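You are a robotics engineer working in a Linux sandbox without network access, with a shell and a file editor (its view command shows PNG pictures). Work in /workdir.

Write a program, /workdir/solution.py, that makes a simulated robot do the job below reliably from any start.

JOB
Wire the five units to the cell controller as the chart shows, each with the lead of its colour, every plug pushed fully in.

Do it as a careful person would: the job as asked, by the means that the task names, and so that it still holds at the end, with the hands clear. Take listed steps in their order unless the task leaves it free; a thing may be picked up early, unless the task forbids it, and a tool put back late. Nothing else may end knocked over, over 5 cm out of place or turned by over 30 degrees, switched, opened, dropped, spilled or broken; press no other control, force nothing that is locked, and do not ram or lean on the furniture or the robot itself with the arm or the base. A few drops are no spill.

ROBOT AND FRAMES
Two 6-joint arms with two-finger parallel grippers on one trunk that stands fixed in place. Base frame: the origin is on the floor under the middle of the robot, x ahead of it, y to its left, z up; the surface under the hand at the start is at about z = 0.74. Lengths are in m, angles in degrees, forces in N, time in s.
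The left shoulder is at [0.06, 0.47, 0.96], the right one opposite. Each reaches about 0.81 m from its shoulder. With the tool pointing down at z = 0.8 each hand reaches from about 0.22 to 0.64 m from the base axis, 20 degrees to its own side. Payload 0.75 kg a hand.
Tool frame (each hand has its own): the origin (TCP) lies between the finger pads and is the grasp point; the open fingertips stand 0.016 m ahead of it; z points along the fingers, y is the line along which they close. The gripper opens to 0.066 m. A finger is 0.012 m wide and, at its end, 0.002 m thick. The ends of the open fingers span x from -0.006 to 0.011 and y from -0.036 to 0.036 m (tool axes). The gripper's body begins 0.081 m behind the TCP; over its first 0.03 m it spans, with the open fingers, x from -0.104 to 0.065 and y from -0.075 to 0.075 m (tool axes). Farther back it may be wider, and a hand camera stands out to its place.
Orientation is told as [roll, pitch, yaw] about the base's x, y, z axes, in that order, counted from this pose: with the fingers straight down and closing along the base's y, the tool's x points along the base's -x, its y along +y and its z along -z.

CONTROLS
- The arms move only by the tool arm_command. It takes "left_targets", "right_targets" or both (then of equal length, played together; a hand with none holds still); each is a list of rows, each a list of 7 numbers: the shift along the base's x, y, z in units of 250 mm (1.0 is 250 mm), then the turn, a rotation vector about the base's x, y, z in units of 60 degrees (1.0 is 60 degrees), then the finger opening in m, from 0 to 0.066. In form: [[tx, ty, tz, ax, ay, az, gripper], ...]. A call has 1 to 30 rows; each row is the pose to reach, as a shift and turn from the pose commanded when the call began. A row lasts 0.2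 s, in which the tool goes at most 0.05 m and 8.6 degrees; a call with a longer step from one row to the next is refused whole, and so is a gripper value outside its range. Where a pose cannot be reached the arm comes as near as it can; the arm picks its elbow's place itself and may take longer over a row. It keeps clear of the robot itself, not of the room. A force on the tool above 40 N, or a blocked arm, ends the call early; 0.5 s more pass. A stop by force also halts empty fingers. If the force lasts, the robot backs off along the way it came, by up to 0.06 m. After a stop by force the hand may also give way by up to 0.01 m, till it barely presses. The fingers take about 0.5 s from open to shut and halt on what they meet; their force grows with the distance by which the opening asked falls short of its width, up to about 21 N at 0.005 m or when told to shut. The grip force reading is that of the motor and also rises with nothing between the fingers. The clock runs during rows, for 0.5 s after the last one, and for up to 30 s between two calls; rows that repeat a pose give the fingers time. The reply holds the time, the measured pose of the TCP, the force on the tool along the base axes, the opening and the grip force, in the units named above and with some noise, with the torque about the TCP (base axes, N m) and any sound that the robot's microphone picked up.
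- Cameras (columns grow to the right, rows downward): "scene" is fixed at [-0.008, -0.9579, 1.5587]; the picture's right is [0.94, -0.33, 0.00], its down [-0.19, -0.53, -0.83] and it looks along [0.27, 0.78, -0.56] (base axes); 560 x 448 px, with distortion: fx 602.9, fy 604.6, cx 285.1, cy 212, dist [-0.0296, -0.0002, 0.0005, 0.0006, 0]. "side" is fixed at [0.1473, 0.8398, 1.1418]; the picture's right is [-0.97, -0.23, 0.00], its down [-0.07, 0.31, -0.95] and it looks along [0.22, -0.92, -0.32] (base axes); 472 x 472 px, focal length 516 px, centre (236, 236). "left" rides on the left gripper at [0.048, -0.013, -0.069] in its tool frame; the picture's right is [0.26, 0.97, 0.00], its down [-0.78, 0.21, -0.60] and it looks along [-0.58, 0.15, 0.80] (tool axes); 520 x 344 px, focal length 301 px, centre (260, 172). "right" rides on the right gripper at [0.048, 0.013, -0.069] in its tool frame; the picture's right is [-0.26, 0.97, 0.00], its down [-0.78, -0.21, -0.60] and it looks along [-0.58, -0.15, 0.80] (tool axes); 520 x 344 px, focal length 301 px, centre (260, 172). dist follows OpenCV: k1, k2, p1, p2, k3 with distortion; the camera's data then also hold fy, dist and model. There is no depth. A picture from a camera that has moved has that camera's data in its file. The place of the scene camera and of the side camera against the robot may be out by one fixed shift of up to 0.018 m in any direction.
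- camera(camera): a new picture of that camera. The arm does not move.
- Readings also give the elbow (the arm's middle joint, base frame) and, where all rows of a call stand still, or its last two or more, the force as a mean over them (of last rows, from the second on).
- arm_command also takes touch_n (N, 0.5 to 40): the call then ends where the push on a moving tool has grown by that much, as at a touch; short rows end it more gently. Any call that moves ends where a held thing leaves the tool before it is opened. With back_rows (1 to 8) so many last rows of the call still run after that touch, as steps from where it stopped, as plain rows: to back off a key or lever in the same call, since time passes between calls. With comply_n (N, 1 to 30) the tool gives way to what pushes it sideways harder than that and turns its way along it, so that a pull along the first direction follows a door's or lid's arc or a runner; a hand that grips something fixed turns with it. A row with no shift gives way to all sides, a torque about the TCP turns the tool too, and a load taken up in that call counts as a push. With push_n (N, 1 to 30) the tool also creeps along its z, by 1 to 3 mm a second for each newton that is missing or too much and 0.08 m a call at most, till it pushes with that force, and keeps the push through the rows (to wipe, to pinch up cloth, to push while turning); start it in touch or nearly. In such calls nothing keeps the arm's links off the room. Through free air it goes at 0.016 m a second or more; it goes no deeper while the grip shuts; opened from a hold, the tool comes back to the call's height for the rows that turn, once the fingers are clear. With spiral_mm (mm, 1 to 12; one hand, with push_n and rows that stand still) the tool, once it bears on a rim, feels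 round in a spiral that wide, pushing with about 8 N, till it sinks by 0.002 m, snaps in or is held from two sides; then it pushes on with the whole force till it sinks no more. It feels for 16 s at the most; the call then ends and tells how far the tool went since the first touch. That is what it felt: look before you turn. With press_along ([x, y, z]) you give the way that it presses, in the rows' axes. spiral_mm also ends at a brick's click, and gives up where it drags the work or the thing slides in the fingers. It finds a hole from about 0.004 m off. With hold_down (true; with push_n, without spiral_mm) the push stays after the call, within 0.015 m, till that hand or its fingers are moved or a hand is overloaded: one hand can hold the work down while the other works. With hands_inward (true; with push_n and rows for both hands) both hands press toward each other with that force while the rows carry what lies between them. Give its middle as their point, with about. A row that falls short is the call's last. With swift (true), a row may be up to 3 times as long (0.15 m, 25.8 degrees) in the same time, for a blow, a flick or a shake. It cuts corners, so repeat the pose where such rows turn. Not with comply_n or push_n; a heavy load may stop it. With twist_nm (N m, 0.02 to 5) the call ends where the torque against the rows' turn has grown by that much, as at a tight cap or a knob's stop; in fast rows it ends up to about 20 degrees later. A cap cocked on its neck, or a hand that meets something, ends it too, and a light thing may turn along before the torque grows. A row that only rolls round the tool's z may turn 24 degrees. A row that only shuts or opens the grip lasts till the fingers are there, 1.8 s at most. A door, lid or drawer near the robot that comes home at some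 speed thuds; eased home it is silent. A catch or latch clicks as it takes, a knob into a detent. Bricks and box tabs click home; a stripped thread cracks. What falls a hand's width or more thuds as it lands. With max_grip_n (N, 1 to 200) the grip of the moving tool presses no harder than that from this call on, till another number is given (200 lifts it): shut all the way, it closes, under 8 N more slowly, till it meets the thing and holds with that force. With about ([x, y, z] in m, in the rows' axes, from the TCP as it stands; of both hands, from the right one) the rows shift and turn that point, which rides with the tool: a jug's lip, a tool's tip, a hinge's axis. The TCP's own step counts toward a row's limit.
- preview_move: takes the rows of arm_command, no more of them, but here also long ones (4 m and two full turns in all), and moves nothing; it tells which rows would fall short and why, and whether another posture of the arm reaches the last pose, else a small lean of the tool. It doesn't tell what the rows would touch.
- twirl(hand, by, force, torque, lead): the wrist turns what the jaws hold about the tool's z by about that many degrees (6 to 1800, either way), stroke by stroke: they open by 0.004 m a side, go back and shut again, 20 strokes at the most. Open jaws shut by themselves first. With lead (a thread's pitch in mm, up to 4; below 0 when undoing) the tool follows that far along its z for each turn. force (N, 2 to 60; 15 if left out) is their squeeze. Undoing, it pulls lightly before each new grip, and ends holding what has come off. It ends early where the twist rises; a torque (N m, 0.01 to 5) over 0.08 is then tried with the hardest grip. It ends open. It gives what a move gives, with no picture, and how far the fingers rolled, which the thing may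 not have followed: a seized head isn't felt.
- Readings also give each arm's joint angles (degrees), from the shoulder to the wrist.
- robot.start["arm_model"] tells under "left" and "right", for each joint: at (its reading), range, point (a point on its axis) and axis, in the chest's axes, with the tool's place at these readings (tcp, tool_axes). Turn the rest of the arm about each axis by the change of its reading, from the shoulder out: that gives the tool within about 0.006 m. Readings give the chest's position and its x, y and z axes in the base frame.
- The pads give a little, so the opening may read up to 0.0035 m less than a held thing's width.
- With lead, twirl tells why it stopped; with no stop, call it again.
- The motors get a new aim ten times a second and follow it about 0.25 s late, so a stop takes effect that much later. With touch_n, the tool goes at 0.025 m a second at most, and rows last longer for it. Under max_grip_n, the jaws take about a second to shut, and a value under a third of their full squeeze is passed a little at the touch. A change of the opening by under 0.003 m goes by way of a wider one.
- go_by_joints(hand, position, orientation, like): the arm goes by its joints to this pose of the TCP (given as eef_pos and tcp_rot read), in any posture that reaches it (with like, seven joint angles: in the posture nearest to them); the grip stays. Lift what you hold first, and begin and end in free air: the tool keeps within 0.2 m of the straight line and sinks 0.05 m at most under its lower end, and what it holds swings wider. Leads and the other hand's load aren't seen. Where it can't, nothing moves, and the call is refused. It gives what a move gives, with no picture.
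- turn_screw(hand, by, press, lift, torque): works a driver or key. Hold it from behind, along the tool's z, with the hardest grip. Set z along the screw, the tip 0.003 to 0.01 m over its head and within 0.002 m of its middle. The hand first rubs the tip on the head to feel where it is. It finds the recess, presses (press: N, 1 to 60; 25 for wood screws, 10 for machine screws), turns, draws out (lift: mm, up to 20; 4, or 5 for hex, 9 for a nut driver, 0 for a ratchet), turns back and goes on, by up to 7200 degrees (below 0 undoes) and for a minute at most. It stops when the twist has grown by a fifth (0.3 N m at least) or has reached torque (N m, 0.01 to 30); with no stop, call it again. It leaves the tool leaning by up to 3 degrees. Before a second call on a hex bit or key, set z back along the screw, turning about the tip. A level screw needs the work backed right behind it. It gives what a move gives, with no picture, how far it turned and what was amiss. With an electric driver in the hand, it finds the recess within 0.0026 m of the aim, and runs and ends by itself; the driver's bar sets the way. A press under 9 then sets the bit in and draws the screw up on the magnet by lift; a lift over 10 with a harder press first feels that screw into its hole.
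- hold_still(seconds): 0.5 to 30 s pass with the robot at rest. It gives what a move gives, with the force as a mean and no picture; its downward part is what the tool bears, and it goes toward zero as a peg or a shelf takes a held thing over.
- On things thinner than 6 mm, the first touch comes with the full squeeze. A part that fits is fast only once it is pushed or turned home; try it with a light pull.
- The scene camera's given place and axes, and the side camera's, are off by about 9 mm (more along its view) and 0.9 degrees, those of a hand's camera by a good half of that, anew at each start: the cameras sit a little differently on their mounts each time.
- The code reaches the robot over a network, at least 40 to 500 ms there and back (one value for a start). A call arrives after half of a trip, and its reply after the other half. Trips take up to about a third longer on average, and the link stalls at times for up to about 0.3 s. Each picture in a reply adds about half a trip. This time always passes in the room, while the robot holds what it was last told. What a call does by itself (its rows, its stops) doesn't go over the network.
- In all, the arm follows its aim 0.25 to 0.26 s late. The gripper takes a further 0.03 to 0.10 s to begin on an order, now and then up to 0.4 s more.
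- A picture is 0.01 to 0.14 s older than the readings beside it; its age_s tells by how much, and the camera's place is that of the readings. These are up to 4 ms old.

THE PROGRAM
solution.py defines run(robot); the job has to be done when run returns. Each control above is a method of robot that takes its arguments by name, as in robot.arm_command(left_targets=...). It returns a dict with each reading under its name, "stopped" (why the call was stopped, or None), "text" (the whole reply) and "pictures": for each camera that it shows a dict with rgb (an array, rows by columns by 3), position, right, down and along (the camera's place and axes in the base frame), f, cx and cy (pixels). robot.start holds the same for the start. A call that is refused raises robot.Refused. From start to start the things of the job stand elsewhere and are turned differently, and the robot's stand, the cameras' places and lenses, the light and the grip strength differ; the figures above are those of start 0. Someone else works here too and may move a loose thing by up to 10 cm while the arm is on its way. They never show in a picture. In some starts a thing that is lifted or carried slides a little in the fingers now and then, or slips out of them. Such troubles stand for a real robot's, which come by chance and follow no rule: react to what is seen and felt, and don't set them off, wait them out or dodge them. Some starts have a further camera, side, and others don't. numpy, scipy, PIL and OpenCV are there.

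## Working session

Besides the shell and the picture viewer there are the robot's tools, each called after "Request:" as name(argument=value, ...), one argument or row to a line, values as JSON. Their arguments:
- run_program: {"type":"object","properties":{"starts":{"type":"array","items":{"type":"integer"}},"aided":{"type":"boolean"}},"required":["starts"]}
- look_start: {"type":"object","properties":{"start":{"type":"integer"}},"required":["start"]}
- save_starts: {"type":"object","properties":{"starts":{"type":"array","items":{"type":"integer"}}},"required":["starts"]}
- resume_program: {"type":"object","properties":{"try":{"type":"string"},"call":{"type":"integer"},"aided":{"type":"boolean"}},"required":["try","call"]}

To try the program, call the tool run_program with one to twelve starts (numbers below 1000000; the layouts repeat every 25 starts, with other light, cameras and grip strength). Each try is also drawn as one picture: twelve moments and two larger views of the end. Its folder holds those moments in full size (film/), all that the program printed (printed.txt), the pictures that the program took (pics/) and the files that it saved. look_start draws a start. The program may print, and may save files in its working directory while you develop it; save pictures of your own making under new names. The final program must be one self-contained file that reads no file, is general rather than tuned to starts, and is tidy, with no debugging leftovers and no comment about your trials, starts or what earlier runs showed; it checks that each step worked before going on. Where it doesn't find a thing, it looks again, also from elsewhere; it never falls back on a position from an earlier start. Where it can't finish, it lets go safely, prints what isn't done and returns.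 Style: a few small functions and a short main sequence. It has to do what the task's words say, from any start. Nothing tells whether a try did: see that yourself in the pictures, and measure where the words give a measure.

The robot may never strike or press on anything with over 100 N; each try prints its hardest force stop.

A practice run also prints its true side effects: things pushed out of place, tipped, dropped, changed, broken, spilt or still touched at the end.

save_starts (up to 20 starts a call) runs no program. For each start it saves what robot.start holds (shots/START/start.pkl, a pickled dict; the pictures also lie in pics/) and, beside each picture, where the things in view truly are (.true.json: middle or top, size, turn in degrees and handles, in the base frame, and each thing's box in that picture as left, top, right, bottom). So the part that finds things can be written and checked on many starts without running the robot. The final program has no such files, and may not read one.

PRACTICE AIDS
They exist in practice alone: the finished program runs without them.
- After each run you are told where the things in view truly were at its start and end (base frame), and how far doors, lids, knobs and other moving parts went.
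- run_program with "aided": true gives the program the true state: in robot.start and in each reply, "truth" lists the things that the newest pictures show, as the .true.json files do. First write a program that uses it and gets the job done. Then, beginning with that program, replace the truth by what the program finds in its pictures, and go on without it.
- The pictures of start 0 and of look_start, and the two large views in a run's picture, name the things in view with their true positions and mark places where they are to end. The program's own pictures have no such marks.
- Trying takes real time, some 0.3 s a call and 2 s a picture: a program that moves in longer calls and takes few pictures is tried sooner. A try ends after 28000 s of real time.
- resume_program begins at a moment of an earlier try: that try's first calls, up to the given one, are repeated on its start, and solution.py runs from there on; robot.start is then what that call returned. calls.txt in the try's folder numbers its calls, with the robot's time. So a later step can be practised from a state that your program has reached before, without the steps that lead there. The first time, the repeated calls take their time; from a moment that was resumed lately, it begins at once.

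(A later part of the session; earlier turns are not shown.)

```bash
cd /workdir; ls; ls src dev tools view | head -100; wc -l src/*.py dev/*.py; cat tools/build.sh
```

```text
__pycache__
dev
old
pics
runs
shots
solution.py
src
start0
tools
view
dev:
collect.py
fix.py
log.py
t1.py

src:
a_geom.py
b_view.py
c_plug.py
d_chart.py
e_arm.py
f_plan.py
g_job.py

tools:
ba0.py
ba1.py
ba2.py
build.sh
c1.py
c2.py
cal.py
d1.py
err.py
fing.py
fing2.py
fing3.py
j.py
j2.py
k1.py
k2.py
k3.py
k4.py
k5.py
k6.py
kin.py
lay.py
lib.py
mont.py
ortho.py
ov.py
pics.py
pm.py
rect.py
s2.py
sheet.py
sl.py
st.py
sw.py
sw2.py
t1.py
t2.py
t3.py
t4.py
top.py
tr.py
z.py

view:
a.png
b.png
b1.png
b2.png
ba0.pkl
ba1.pkl
ba2.pkl
lay.pkl
layouts.pkl
s0.png
s1.png
s2.png
views.pkl
  108 src/a_geom.py
  267 src/b_view.py
  110 src/c_plug.py
   62 src/d_chart.py
  158 src/e_arm.py
   68 src/f_plan.py
  413 src/g_job.py
   12 dev/collect.py
    5 dev/fix.py
   74 dev/log.py
   62 dev/t1.py
 1339 total
#!/bin/bash
# usage: build.sh [extra files]
cd /workdir; cat src/[a-y]_*.py "$@" > solution.py; python -m py_compile solution.py && wc -l solution.py
```

```bash
cd /workdir; cat src/a_geom.py src/b_view.py
```

```text
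"""Wire five units to the cell controller as the chart shows.

All places are in the bench frame: its origin lies on the table under the middle
of the controller's front face, x points into that face, y to the left and z up.
Each arm learns where it stands in that frame from its own hand camera.
"""
import cv2
import numpy as np
from numpy.linalg import inv, norm
from scipy.ndimage import gaussian_filter1d
from scipy.spatial.transform import Rotation

MM = 0.001
DEG = np.pi / 180

# The equipment: middle and half width of each box, and the sockets from left to right.
UNITS = {"SUPPLY": 0.320, "STOP": 0.215, "DOOR": -0.200, "LAMP": -0.275, "HORN": -0.350}
PORTS = {"24 V": 0.125, "IN 1": 0.075, "IN 2": 0.025,
         "OUT 1": -0.025, "OUT 2": -0.075, "OUT 3": -0.125}
SOCKETS = {**UNITS, **PORTS}
BOXES = [(0.320, 0.0446), (0.215, 0.0323), (0.0, 0.1493),
         (-0.200, 0.0323), (-0.275, 0.0323), (-0.350, 0.0323)]
BOX_FOOT, BOX_TOP, BOX_FRONT, BOX_BACK = 0.0054, 0.0731, 0.0012, 0.0698
SOCKET_HEIGHT, HOLE_RADIUS, RING_RADIUS = 0.0417, 0.0033, 0.0074

# A plug, in its own frame: x points along the pin.
PLUG_HALF, PLUG_ROUNDING = 0.0075, 0.0033
PIN_TIP, PLUG_FRONT, PLUG_REAR, BOOT_END = 0.024, 0.014, -0.0151, -0.024
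PIN_LENGTH = PIN_TIP - PLUG_FRONT
# The sheen on its rim makes a black plug look this much smaller.
BLACK_SIZE = np.diag([0.985, 0.97, 0.97, 1])

# A finger's outline from the hand camera, in the tool frame and from its pad outward.
FINGER = np.array([[17.9, 21.2, -30], [8.4, 1.85, 16], [7.5, 0, 16],
                   [-1.3, -0.1, 15.8], [-21.9, 5.6, -40]]) * MM

COLOURS = {"red": (1, -0.8, -0.2), "yellow": (0.3, 0.7, -1), "green": (-0.9, 1, -0.1),
           "blue": (-0.2, -0.8, 1), "black": (-1 / 3, -1 / 3, -1 / 3)}
HUES = {"red": 0, "yellow": 45, "green": 140, "blue": 220}


class Trouble(Exception):
    """A step did not work."""


# ---------------------------------------------------------------- geometry

def pose(place=(0, 0, 0), turn=(0, 0, 0)):
    """The 4 x 4 pose with this place and this rotation vector."""
    matrix = np.eye(4)
    matrix[:3, :3] = cv2.Rodrigues(np.array(turn, float))[0]
    matrix[:3, 3] = place
    return matrix


def flat_pose(x, y, z, yaw):
    return pose((x, y, z), (0, 0, yaw))


def yaw_of(frame):
    return np.arctan2(frame[1, 0], frame[0, 0])


def apply(frame, points):
    return np.asarray(points) @ frame[:3, :3].T + frame[:3, 3]


def gap(goal, start):
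    """Shift and rotation vector that lead from one pose to another."""
    turn = Rotation.from_matrix(goal[:3, :3] @ start[:3, :3].T).as_rotvec()
    return np.r_[goal[:3, 3] - start[:3, 3], turn]


def shifted(frame, step):
    """The pose moved by a shift and turned about its own origin, along the outer axes."""
    moved = pose(frame[:3, 3] + step[:3], step[3:] if len(step) > 3 else (0, 0, 0))
    moved[:3, :3] = moved[:3, :3] @ frame[:3, :3]
    return moved


def circle(x, radius, count=16):
    angles = np.linspace(0, 2 * np.pi, count, endpoint=False)
    return np.c_[np.full(count, x), radius * np.cos(angles), radius * np.sin(angles)]


def line_marks(start, end, count):
    """Points along a line, each with the line's direction."""
    start, end = np.array(start), np.array(end)
    points = start + np.linspace(0.1, 0.9, count)[:, None] * (end - start)
    return np.c_[points, np.tile((end - start) / norm(end - start), (count, 1))]


def block(xs, ys, zs):
    return np.stack(np.meshgrid(xs, ys, zs, indexing="ij"), -1).reshape(-1, 3)


def plug_parts():
    """Points on the rounded body and on the boot of a plug."""
    ball = np.vstack([circle(np.sin(a), np.cos(a), 12) for a in np.linspace(-1.5, 1.5, 9) + 0.02])
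    core = np.where(ball > 0, (PLUG_FRONT, PLUG_HALF, PLUG_HALF), (PLUG_REAR, -PLUG_HALF, -PLUG_HALF))
    body = core + PLUG_ROUNDING * (ball - np.where(ball > 0, 1, -1))
    return body, np.vstack([circle(PLUG_REAR, 0.0044), circle(BOOT_END, 0.0029)])


PLUG_PARTS = plug_parts()
LYING_DOUBT = (0.002, 0.002, 0.0005, DEG, DEG, 3 * DEG)
HELD_DOUBT = (0.0015, 0.0007, 0.0015, 1.5 * DEG, 3 * DEG, 1.5 * DEG)
SEATED_DOUBT = (0.005, 0.0005, 0.0005, 10 * DEG, 2 * DEG, 2 * DEG)


# ---------------------------------------------------------------- pictures

class View:
    """A hand camera's picture, with the camera's pose in the bench frame."""

    def __init__(self, picture, white):
        self.rgb = (picture["rgb"] / white).astype(np.float32)
        self.hue, saturation, self.bright = cv2.split(
            cv2.cvtColor(cv2.GaussianBlur(self.rgb, (0, 0), 0.8), cv2.COLOR_RGB2HSV))
        self.tint = saturation * self.bright / (self.bright + 0.1)
        self.focal = picture["f"]
        self.centre = np.array([picture["cx"], picture["cy"]]) - 0.5
        self.clear = np.ones(self.rgb.shape[:2], np.float32)
        self.camera = np.eye(4)
        self.seen = []

    def pixels(self, points, frame=None):
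        """Where points show; frame leads from their frame to the camera's."""
        local = apply(inv(self.camera) if frame is None else frame, points)
        return local[..., :2] / np.maximum(local[..., 2:], 0.005) * self.focal + self.centre

    def matrix(self):
        """The 3 x 4 matrix that projects points of the bench frame."""
        return np.c_[np.diag([self.focal, self.focal, 1])[:, :2], np.r_[self.centre, 1]] @ inv(self.camera)[:3]

    def normals(self, marks, frame):
        points, along = marks[:, :3], marks[:, 3:]
        step = self.pixels(points + 1e-4 * along, frame) - self.pixels(points, frame)
        return step[:, ::-1] * (1, -1) / (norm(step, axis=1)[:, None] + 1e-9)

    def tone(self, colour):
        """An image that is high on a lead of this colour, evened out for shade."""
        return self.rgb @ np.float32(COLOURS[colour]) / (cv2.blur(self.bright, (31, 31)) + 0.15)

    def likeness(self, colour):
        """How much each pixel looks like a lead of this colour, from 0 to 1."""
        size = int(0.04 * self.focal / max(self.camera[2, 3], 0.09))
        if colour == "black":
            around = cv2.morphologyEx(self.bright, cv2.MORPH_CLOSE, np.ones((size, size), np.uint8))
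            return ramp(self.bright / (around + 0.02), 0.72, 0.52) * ramp(self.tint, 0.3, 0.2)
        chroma = self.tint * (self.bright + 0.1) * (abs((self.hue - HUES[colour] + 180) % 360 - 180) < 26)
        peak = cv2.dilate(chroma, np.ones((size // 4, size // 4), np.uint8))
        return ramp(chroma / (peak + 0.01), 0.3, 0.55) * ramp(self.tint, 0.12, 0.22)


def camera_pose(picture):
    axes = np.transpose([picture[key] for key in ("right", "down", "along")])
    return pose(picture["position"], Rotation.from_matrix(axes).as_rotvec())


def ramp(values, low, high):
    return np.clip((values - low) / (high - low), 0, 1)


def sample(image, pixels):
    """Values of an image at pixels; zero outside it."""
    grid = np.clip(pixels, -1e4, 1e4).astype(np.float32).reshape(len(pixels), -1, 2)
    values = cv2.remap(image, grid, None, cv2.INTER_LINEAR)
    return values.reshape(pixels.shape[:-1] + image.shape[2:])


def paint(image, pixels, value, margin=0):
    """Fill the convex hull of these pixels."""
    hull = cv2.convexHull(np.round(np.clip(pixels, -3000, 3000) * 8).astype(np.int32))
    cv2.fillConvexPoly(image, hull, value, shift=3)
    if margin:
        cv2.polylines(image, [hull], True, value, 2 * margin, shift=3)


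def edge_offsets(view, image, pixels, normals, reach, falling):
    """Distance along each normal to the strongest edge, and how far to trust it."""
    steps = np.arange(-reach - 1.5, reach + 1.6, 0.5)
    line = pixels[:, None] + normals[:, None] * steps[:, None]
    slope = gaussian_filter1d(sample(image, line), 1.5, axis=1, order=1)
    strength = -slope if falling else norm(slope, axis=2)
    strength = strength * (sample(view.clear, line) > 0.99)
    before, top, after = strength[:, :-2], strength[:, 1:-1], strength[:, 2:]
    peaks = top * (top >= before) * (top >= after) * (np.minimum(before, after) > 0)
    best = (peaks * (1 - 0.4 * (steps[1:-1] / (reach + 0.5)) ** 2)).argmax(1)
    before, top, after = (values[np.arange(len(best)), best] for values in (before, peaks, after))
    offsets = steps[best + 1] + 0.25 * (before - after) / np.minimum(before - 2 * top + after, -1e-6)
    return np.where(top > 0, offsets, 0), ramp(top, 0.008, 0.028)


def refine(view, frame_of, state, prior, cover, matches):
    """Robust least squares: move the state till model points lie on what was matched to them.

    matches holds the points, and for each a direction in the picture, the matched
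    distance along it, a weight and the miss (pixels) beyond which it counts little.
    """
    points, normals, distances, weights, scale = matches

    def misses(x):
        return (view.pixels(points, frame_of(x)) * normals).sum(1) - distances

    miss, stiffness = misses(state), inv(cover)
    slopes = np.array([misses(state + 1e-6 * d) - miss for d in np.eye(len(state))]).T / 1e-6
    step = np.zeros(len(state))
    for widen in (4, 2, 1, 1):
        trust = weights / (1 + ((miss + slopes @ step) / (scale * widen)) ** 2) ** 2
        known = stiffness + slopes.T @ (slopes * trust[:, None])
        step = -np.linalg.solve(known, slopes.T @ (trust * miss) + stiffness @ (state - prior))
    return state + step, inv(known), trust


def fit_edges(view, image, outline, frame_of, state, prior, cover, reaches):
    """Fit a model's outline to a picture's edges; gives state, covariance and each point's fit."""
    for reach in reaches:
        frame = frame_of(state)
        points, normals, weights = outline(frame)
        pixels = view.pixels(points, frame)
        offsets, found = edge_offsets(view, image, pixels, normals, reach, image.ndim == 2)
        distances = (pixels * normals).sum(1) + offsets
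        matches = (points, normals, distances, weights * found, 0.4 + reach / 3)
        state, left, trust = refine(view, frame_of, state, prior, cover, matches)
    return state, left, np.sqrt(trust / weights)[sample(view.clear, pixels) > 0.99]


def best_guess(score, state, spread, rounds=5, count=300):
    """Random search around a state, narrowing in on the highest score."""
    random = np.random.default_rng(0)
    state, spread = np.array(state, float), np.array(spread, float)
    for _ in range(rounds):
        tries = np.vstack([state, state + spread * random.uniform(-1, 1, (count, len(state)))])
        scores = [score(x) for x in tries]
        state, spread = tries[np.argmax(scores)], spread / 2
    return state, max(scores)


def contrast(view, image, points, outward, frame, step):
    """How much higher the image is just inside an outline than just outside it."""
    sides = view.pixels(points, frame) + step * outward * np.array([-1, 1])[:, None, None]
    inside, outside = sample(image, sides)
    return (np.clip(inside - outside, -0.5, 0.5) * sample(view.clear, sides).min(0)).mean()


# ---------------------------------------------------------------- fingers

def finger_points(opening):
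    return [(FINGER + (0, opening / 2, 0)) * (1, side, 1) for side in (1, -1)]


def fit_mount(view, mount, opening):
    """Correct the camera's pose on the hand by the outline of the open fingers."""
    marks = []
    for points, order in zip(finger_points(opening), (-1, 1)):
        for index, count in ((0, 16), (2, 6), (3, 16)):
            marks.append(line_marks(*points[index:index + 2][::order], count))
    marks = np.vstack(marks)
    dark = -np.log(view.rgb.mean(2) + 0.15)
    blurred = cv2.GaussianBlur(dark, (0, 0), 2.5)
    outward = view.normals(marks, inv(mount))

    def frame_of(x):
        return inv(shifted(mount, x))

    shift = best_guess(lambda x: contrast(view, blurred, marks[:, :3], outward, frame_of(x), 5),
                       np.zeros(3), [0.016] * 3, count=1000)[0]
    state, _, fit = fit_edges(
        view, -view.rgb.mean(2), lambda frame: (marks[:, :3], view.normals(marks, frame), 1.0), frame_of,
        np.r_[shift, 0, 0, 0], np.zeros(6), np.diag([0.008] * 3 + [0.3 * DEG] * 3) ** 2, (6, 4, 2, 2))
    return shifted(mount, state), fit.mean()


def hide_fingers(view, mount, opening):
    for points, side in zip(finger_points(opening), (1, -1)):
        root = np.array([[0.024, 0.010, -0.045], [0.03, 0.05, -0.045], [-0.03, 0.008, -0.06], [-0.03, 0.05, -0.06]])
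        root = (root + (0, opening / 2, 0)) * (1, side, 1)
        paint(view.clear, view.pixels(points, inv(mount)), 0, 2)
        paint(view.clear, view.pixels(np.vstack([points[[0, 4]], root]), inv(mount)), 0, 2)


# ---------------------------------------------------------------- equipment

def socket_place(name):
    return np.array([0, SOCKETS[name], SOCKET_HEIGHT])


def equipment_marks(sockets, eye):
    """Points on the rings of these sockets and on the boxes' edges, with weights."""
    marks, weights = [], []
    for name in sockets:
        for x, radius in ((-0.0003, HOLE_RADIUS), (0, RING_RADIUS)):
            ring = circle(x, radius)
            marks.append(np.c_[ring + socket_place(name), np.cross((1, 0, 0), ring) / radius])
            plain = radius == HOLE_RADIUS or name in PORTS or name == "STOP"
            weights += [1.0 if plain else 0.2] * len(ring)
    for middle, half in BOXES:
        left, right, count = middle + half, middle - half, int(half / 0.005)
        lines = [((x, left, BOX_TOP), (x, right, BOX_TOP), count) for x in (BOX_FRONT, BOX_BACK)]
        lines += [((BOX_FRONT, y, BOX_FOOT), (BOX_FRONT, y, BOX_TOP), 6) for y in (left, right)]
        lines += [((BOX_FRONT, y, BOX_TOP), (BOX_BACK, y, BOX_TOP), 6) for y in (left, right)]
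        marks += [line_marks(*line) for line in lines]
    marks = np.vstack(marks)
    weights = np.r_[weights, np.full(len(marks) - len(weights), 0.3)]
    shown = (marks[:, 0] < 0.005) | (eye[2] > BOX_TOP + 0.03)
    return marks[shown], weights[shown]


def find_socket(view, name, reach):
    """The pixel of a socket's middle, looked for within reach (m) of its expected place."""
    cell, half = 0.0005, 14
    steps = np.arange(-half - int(reach / cell), half + int(reach / cell) + 1) * cell
    pixels = view.pixels(socket_place(name) + block([0], steps, steps)).reshape(len(steps), -1, 2)
    radius = np.hypot(*np.mgrid[-half:half + 1, -half:half + 1]) * cell
    disc = np.float32(radius < 0.0068)
    pattern = np.float32(np.clip((radius - HOLE_RADIUS) / 0.0012 + 0.5, 0, 1))
    pattern = (pattern - pattern[disc > 0].mean()) * disc
    patch = sample(view.rgb.min(2), pixels)
    total, squares, clear = (cv2.matchTemplate(image, disc, cv2.TM_CCORR) for image in
                             (patch, patch ** 2, sample(view.clear, pixels)))
    spread = np.sqrt(np.maximum(squares - total ** 2 / disc.sum(), 0.05 ** 2 * disc.sum()))
    match = cv2.matchTemplate(patch, pattern, cv2.TM_CCORR) / spread / norm(pattern)
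    match *= clear > 0.93 * disc.sum()
    row, column = np.unravel_index(match.argmax(), match.shape)
    return pixels[row + half, column + half] if match.max() > 0.82 else None


def guess_bench(view):
    """Rough x, y and yaw of the equipment in the frame of the view's camera pose."""
    dark, yellow = ramp(view.bright, 0.62, 0.42) * ramp(view.tint, 0.3, 0.2), view.likeness("yellow")
    maps = np.dstack([dark, yellow, 1 - np.maximum(dark, yellow)]) - 0.5
    maps = cv2.GaussianBlur(maps * view.clear[..., None], (0, 0), 2)
    ys = np.arange(-0.38, 0.37, 0.01)
    top = block([0.01, 0.03, 0.055], ys, [BOX_TOP])
    points = np.vstack([top, block([0], ys, [0.015, 0.028]), block([-0.012, 0.13], ys, [0])])
    kind = np.where(abs(points[:, 1]) < 0.15, 0, np.where(abs(points[:, 1] - UNITS["STOP"]) < 0.033, 1, 2))
    kind[points[:, 2] == 0] = 2
    wanted = np.eye(3)[kind] * (1, 3, 0.5)

    def score(x):
        return (sample(maps, view.pixels(apply(flat_pose(x[0], x[1], 0, x[2]), points))) * wanted).sum()

    return best_guess(score, np.zeros(3), (0.09, 0.16, 7 * DEG), count=1500)[0]


def fit_equipment(view, camera_of, state, cover, sockets):
    """Update an arm's calibration by the sockets and boxes in its picture."""
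    def frame_of(x):
        return inv(camera_of(x))

    prior, view.camera = state, camera_of(state)
    tries = np.random.default_rng(0).multivariate_normal(state, cover, 30)
    frames = [view.camera @ frame_of(x) for x in tries]
    found, sure = {}, []
    for name in sockets:
        place = socket_place(name)
        doubt = np.std([apply(frame, place) for frame in frames], 0).max()
        pixel = find_socket(view, name, np.clip(4 * doubt, 0.008, 0.02))
        if pixel is not None:
            found[name] = pixel
        elif doubt < 0.0012:
            sure.append(name)
    view.seen = list(found)
    if found:
        points = np.repeat([socket_place(name) for name in found], 2, 0)
        matches = (points, np.tile(np.eye(2), (len(found), 1)), np.ravel(list(found.values())), 1.0, 8)
        for _ in range(3):
            state = refine(view, frame_of, state, prior, cover, matches)[0]
    marks, weights = equipment_marks(view.seen + sure, view.camera[:3, 3])
    state, cover, _ = fit_edges(
        view, view.rgb, lambda frame: (marks[:, :3], view.normals(marks, frame), weights),
        frame_of, state, prior, cover, (4, 3, 2, 2))
    view.camera = camera_of(state)
    return state, cover
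```

```bash
cd /workdir; cat src/c_plug.py src/e_arm.py
```

```text
# ---------------------------------------------------------------- plugs

def plug_outline(view, frame):
    """Points on a plug's outline as the camera sees it, their outward normals and weights."""
    hulls = [cv2.convexHull(np.float32(view.pixels(part, frame)), returnPoints=False)[:, 0] for part in PLUG_PARTS]
    points, normals = [], []
    for index, part in enumerate(PLUG_PARTS):
        corners = part[np.r_[hulls[index], hulls[index][0]]]
        pixels = view.pixels(corners, frame)
        lengths = np.r_[0, np.cumsum(norm(np.diff(pixels, axis=0), axis=1))]
        other = np.float32(view.pixels(PLUG_PARTS[1 - index][hulls[1 - index]], frame))
        for length in np.linspace(0, lengths[-1], (64, 24)[index], endpoint=False):
            k = np.searchsorted(lengths, length, "right") - 1
            share = (length - lengths[k]) / (lengths[k + 1] - lengths[k])
            along = (pixels[k + 1] - pixels[k]) / (lengths[k + 1] - lengths[k])
            point = corners[k] + share * (corners[k + 1] - corners[k])
            covered = cv2.pointPolygonTest(other, tuple(map(float, view.pixels(point, frame))), True) > -1
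            if not covered and point[0] > BOOT_END + 0.001:
                points.append(point)
                normals.append((along[1], -along[0]))
    points = np.array(points)
    return points, np.array(normals), np.where(points[:, 0] < PLUG_REAR, 0.5, 1.0)


def hide_plug(view, plug):
    for part in PLUG_PARTS:
        paint(view.clear, view.pixels(apply(plug, part)), 0, 3)


def fit_plug(view, colour, guess, doubt):
    """A plug's pose from its outline near a guess, and the share of the outline that fits.

    doubt tells how far the guess may be off, along and about the plug's own axes.
    """
    size = BLACK_SIZE if colour == "black" else np.eye(4)

    def frame_of(x):
        return inv(view.camera) @ guess @ pose(x[:3], x[3:]) @ size

    state, _, fit = fit_edges(
        view, view.tone(colour), lambda frame: plug_outline(view, frame), frame_of,
        np.zeros(6), np.zeros(6), np.diag(np.square(doubt)), (4, 3, 2, 2))
    return guess @ pose(state[:3], state[3:]), fit.sum() / max(len(fit), 30)


def track_plug(view, colour, guess, doubt, spread):
    """As fit_plug, but it also searches within spread, in case the plug has moved."""
    frame = inv(view.camera) @ guess
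    points, outward, _ = plug_outline(view, frame)
    step = np.clip(0.0012 * view.focal / norm(frame[:3, 3]), 2, 4)
    image = cv2.GaussianBlur(view.tone(colour), (0, 0), step / 2)
    x = best_guess(lambda x: contrast(view, image, points, outward, frame @ pose(x[:3], x[3:]), step),
                   np.zeros(6), spread, count=250)[0]
    near, far = (fit_plug(view, colour, start, doubt) for start in (guess, guess @ pose(x[:3], x[3:])))
    return far if far[1] > near[1] + 0.06 else near


def lying_plugs(view, colour):
    """The plugs of a colour that lie on the table in this view, as (pose, score), best first."""
    signs, eye = (2 * view.likeness(colour) - 1) * view.clear, view.camera[:3, 3]
    xs, ys = np.arange(-0.42, 0.05, MM), np.arange(-0.58, 0.58, MM)
    ground = view.matrix() @ np.array([[0, MM, xs[0]], [MM, 0, ys[0]], [0, 0, PLUG_HALF], [0, 0, 1]])
    plan = cv2.warpPerspective(signs, ground, (len(ys), len(xs)), flags=cv2.WARP_INVERSE_MAP | cv2.INTER_LINEAR)
    plan[eye[0] + (xs - eye[0]) * eye[2] / (eye[2] - PLUG_HALF) > -0.003] = 0
    blobs = cv2.blur(plan, (11, 11)) - 0.7 * np.maximum(cv2.blur(plan, (61, 61)) + 0.3, 0)
    blobs[-50:] = blobs[:50] = blobs[:, -50:] = blobs[:, :50] = -1
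    plugs = []
    for _ in range(4):
        row, column = np.unravel_index(blobs.argmax(), blobs.shape)
        if blobs[row, column] < 0.45:
            break
        patch = plan[row - 50:row + 51, column - 50:column + 51]
        plug, score = match_plug(view, patch, np.array([xs[row], ys[column], PLUG_HALF]))
        cv2.circle(blobs, (int(column), int(row)), 14, -1, -1)
        whole = sample(view.clear, view.pixels(apply(plug, block([-0.03, -0.015, 0, 0.018], [-0.01, 0, 0.01], [0]))))
        if score > 0.45 and whole.mean() > 0.8 and all(norm(gap(plug, other)[:3]) > 0.013 for other, _ in plugs):
            plug, fit = fit_plug(view, colour, plug, (0.004, 0.004, 0.0005, DEG, DEG, 8 * DEG))
            plugs.append((levelled(plug), min(score, fit - 0.08)))
    return sorted((item for item in plugs if item[1] > 0.45), key=lambda item: -item[1])


def levelled(plug):
    return flat_pose(*plug[:3, 3], yaw_of(plug))


def match_plug(view, patch, middle):
    """The best pose of a plug in a patch of a plan view of the table, and its score."""
    eye, best = view.camera[:3, 3], (None, -np.inf)
    lead = np.vstack([circle(BOOT_END, 0.002), circle(BOOT_END - 0.008, 0.002)])
    for yaw in np.arange(0, 360, 7.5) * DEG:
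        shape = np.zeros((71, 71), np.float32)
        for part in (*PLUG_PARTS, lead):
            rays = apply(flat_pose(*middle, yaw), part) - eye
            flat = eye + rays * (middle[2] - eye[2]) / rays[:, 2:] - middle
            paint(shape, flat[:, 1::-1] / MM + 35, 1)
        rim = cv2.dilate(shape, np.ones((9, 9))) - shape
        scores = cv2.matchTemplate(patch, (shape - 0.3 * rim) / (shape + 0.3 * rim).sum(), cv2.TM_CCORR)
        if scores.max() > best[1]:
            row, column = np.unravel_index(scores.argmax(), scores.shape)
            best = flat_pose(*middle + np.array([row - 15, column - 15, 0]) * MM, yaw), scores.max()
    return best


def lead_points(view, colour):
    """Points on the table, in front of the equipment, that have a lead's colour."""
    points = block(np.arange(-0.35, -0.01, 0.003), np.arange(-0.45, 0.45, 0.003), [0.003])
    pixels = view.pixels(points).reshape(-1, 300, 2)
    return points[sample(view.likeness(colour) * view.clear, pixels).ravel() > 0.4]


# ---------------------------------------------------------------- arms

JOINTS = [0, 1, 3, 4, 5, 6]
FINGERS_DOWN = pose(turn=(0, np.pi, 0))
# Half the width of the band in which a joint's friction holds it against its motor.
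FRICTION = np.array([0.12, 1.08, 0.3, 0.15, 0.2, 0.03]) * DEG
STIFFNESS = np.array([200, 130, 400, 50, 130, 10])
# An arm's calibration: the bench's x, y, z and yaw, six joint offsets, the hand's shift and turn.
FIRST_GUESS = np.r_[0.52, 0, 0.74, 0, np.zeros(12)]
FIRST_DOUBT = np.r_[0.012, 0.012, 0.003, 3 * DEG, np.array([1, 1, 1, 2.5, 2, 2.5]) * DEG, [0.002] * 3, [0.5 * DEG] * 3]
DRIFT_PER_METRE = np.r_[np.zeros(4), [0.2 * DEG] * 6, [0.002] * 3, [0.5 * DEG] * 3]


class Arm:
    """One arm with its hand camera."""

    def __init__(self, robot, name):
        start, model = robot.start, robot.start["arm_model"][name]
        self.robot, self.name, self.side = robot, name, 1 if name == "left" else -1
        chest = np.array(start["chest position"])
        self.zero = np.radians(model["at"])[JOINTS]
        self.range = np.radians(model["range"])[JOINTS]
        self.pivots = np.array(model["point"])[JOINTS] + chest
        self.axes = np.array(model["axis"])[JOINTS]
        self.axes /= norm(self.axes, axis=1)[:, None]
        self.rest = pose(model["tcp"] + chest, Rotation.from_matrix(np.transpose(model["tool_axes"])).as_rotvec())
        self.state, self.cover = FIRST_GUESS.copy(), np.diag(FIRST_DOUBT ** 2)
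        self.snapped = False
        self.read(start)
        self.command, self.slack = self.chain(self.joints)[0], np.zeros(6)
        self.opening = self.width
        picture = start["pictures"][name]
        self.white = np.median(picture["rgb"][:70, 150:370].reshape(-1, 3), 0)
        self.given_mount = inv(self.command) @ camera_pose(picture)
        self.mount = fit_mount(View(picture, self.white), self.given_mount, self.width)[0]
        self.looked_from, self.held = self.tool(), None

    def chain(self, joints):
        """The tool's pose in the base frame by the arm's model, and its Jacobian."""
        frame, axes, pivots = np.eye(4), [], []
        for axis, pivot, angle in zip(self.axes, self.pivots, joints - self.zero):
            axes.append(frame[:3, :3] @ axis)
            pivots.append(apply(frame, pivot))
            turn = pose(turn=axis * angle)
            turn[:3, 3] = pivot - turn[:3, :3] @ pivot
            frame = frame @ turn
        frame = frame @ self.rest
        return frame, np.c_[np.cross(axes, frame[:3, 3] - pivots), axes].T

    def solve(self, goal, joints):
        """Joint angles near the given ones at which the model gives this pose; and the miss."""
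        weights = np.array([1, 1, 1, 0.2, 0.2, 0.2])
        for _ in range(40):
            frame, jacobian = self.chain(joints)
            miss, jacobian = gap(goal, frame) * weights, jacobian * weights[:, None]
            step = np.linalg.solve(jacobian.T @ jacobian + 1e-4 * np.eye(6), jacobian.T @ miss)
            joints = np.clip(joints + step / max(1, abs(step).max() / 0.3), *self.range.T)
            if norm(miss) < 2e-5:
                break
        return joints, norm(miss)

    def tool(self, state=None):
        """The tool's true pose in the bench frame."""
        x = self.state if state is None else state
        return inv(flat_pose(*x[:4])) @ self.chain(self.joints + x[4:10])[0] @ pose(x[10:13], x[13:])

    def joints_for(self, goal, near):
        x = self.state
        joints, miss = self.solve(flat_pose(*x[:4]) @ goal @ inv(pose(x[10:13], x[13:])), near + x[4:10])
        return joints - x[4:10], miss

    def strain(self, goal):
        """How awkward a pose is for the arm: stretched, or with a straight wrist. Infinite if out of reach."""
        joints, miss = self.joints_for(goal, np.radians([45 * self.side, 30, 80, 0, 60, 45 * self.side]))
        elbow, roll, wrist = np.degrees(joints[2:5])
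        if miss > 0.001 or elbow < 38 or wrist < 12:
            return np.inf
        return (max(65 - elbow, 0) / 15) ** 2 + (max(30 - wrist, 0) / 10) ** 2 + (roll / 90) ** 4

    def distance(self, frame):
        """How far a place is from the shoulder, over the table."""
        return norm((apply(flat_pose(*self.state[:4]), frame[:3, 3]) - self.pivots[1])[:2])

    def read(self, reply):
        turn = Rotation.from_euler("xyz", reply[self.name + "_tcp_rot"], degrees=True).as_rotvec()
        reading = pose(reply[self.name + "_eef_pos"], turn) @ FINGERS_DOWN
        self.joints = self.solve(reading, np.radians(reply[self.name + "_joint angles"])[JOINTS])[0]
        self.width, self.force = reply[self.name + "_width"], np.array(reply[self.name + "_force"])
        self.snapped |= "snap" in reply["text"]

    def send(self, commands):
        """Play a list of commanded poses; False if the robot stopped early."""
        rows, last = [], self.command
        for command in commands:
            step = gap(command, last)
            parts = int(max(norm(step[:3]) / 0.048, norm(step[3:]) / (8.2 * DEG))) + 1
            rows += [shifted(last, step * (k + 1) / parts) for k in range(parts)]
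            last = command
        while rows:
            batch, rows = rows[:30], rows[30:]
            steps = [gap(row, self.command) / ([0.25] * 3 + [60 * DEG] * 3) for row in batch]
            reply = self.robot.arm_command(
                **{self.name + "_targets": [[*map(float, step), float(self.opening)] for step in steps]})
            self.read(reply)
            self.command = batch[-1]
            if reply["stopped"]:
                self.command = self.chain(self.joints)[0]
                return False
        return True

    def move(self, *goals, pace=0.025, push=None):
        """Go through these poses on straight lines, leading each joint by its friction.

        In contact, push is the force toward the equipment that the joints are also led by.
        """
        path, last = [self.joints], self.tool()
        for goal in goals:
            step = gap(goal, last)
            parts = int(max(norm(step[:3]) / pace, norm(step[3:]) / (6 * DEG))) + 1
            for k in range(parts):
                path.append(self.joints_for(shifted(last, step * (k + 1) / parts), path[-1])[0])
            last = goal
        ways = np.clip(np.diff(path, axis=0) * parts / (0.06 * DEG), -1, 1)
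        aims = path[1:] + self.slack + ways * FRICTION
        if push:
            aims += push * self.chain(path[-1])[1][0] / STIFFNESS
        done = self.send([self.chain(aim)[0] for aim in aims] + [self.chain(aims[-1])[0]])
        if done and push is None:
            lead, went = aims[-1] - self.joints, self.joints - path[0]
            sliding = (abs(went) > 0.1 * DEG) & (abs(ways[-1]) == 1)
            slack = np.where(sliding, lead - ways[-1] * FRICTION, np.clip(self.slack, lead - FRICTION, lead + FRICTION))
            self.slack = self.slack + (slack - self.slack) * (1 if norm(went) > 8 * DEG else 0.7)
        return done

    def grip(self, opening):
        self.opening = opening
        self.send([self.command] * 2)

    def view(self):
        """A new picture, with the fingers and what they hold marked as not clear."""
        picture = self.robot.camera(camera=self.name)["pictures"][self.name]
        self.joints = self.solve(camera_pose(picture) @ inv(self.given_mount), self.joints)[0]
        view = View(picture, self.white)
        view.camera = self.tool() @ self.mount
        hide_fingers(view, self.mount, self.width)
        if self.held is not None:
            hide_plug(view, self.tool() @ self.held)
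        return view

    def locate(self, view, sockets):
        """Update the calibration by the boxes and these free sockets in a new picture."""
        step = gap(self.tool(), self.looked_from)
        self.cover = self.cover + np.diag(DRIFT_PER_METRE ** 2) * (0.01 + norm(step[:3]) + 0.2 * norm(step[3:]))
        self.state, self.cover = fit_equipment(
            view, lambda x: self.tool(x) @ self.mount, self.state, self.cover, sockets)
        self.looked_from = self.tool()
```

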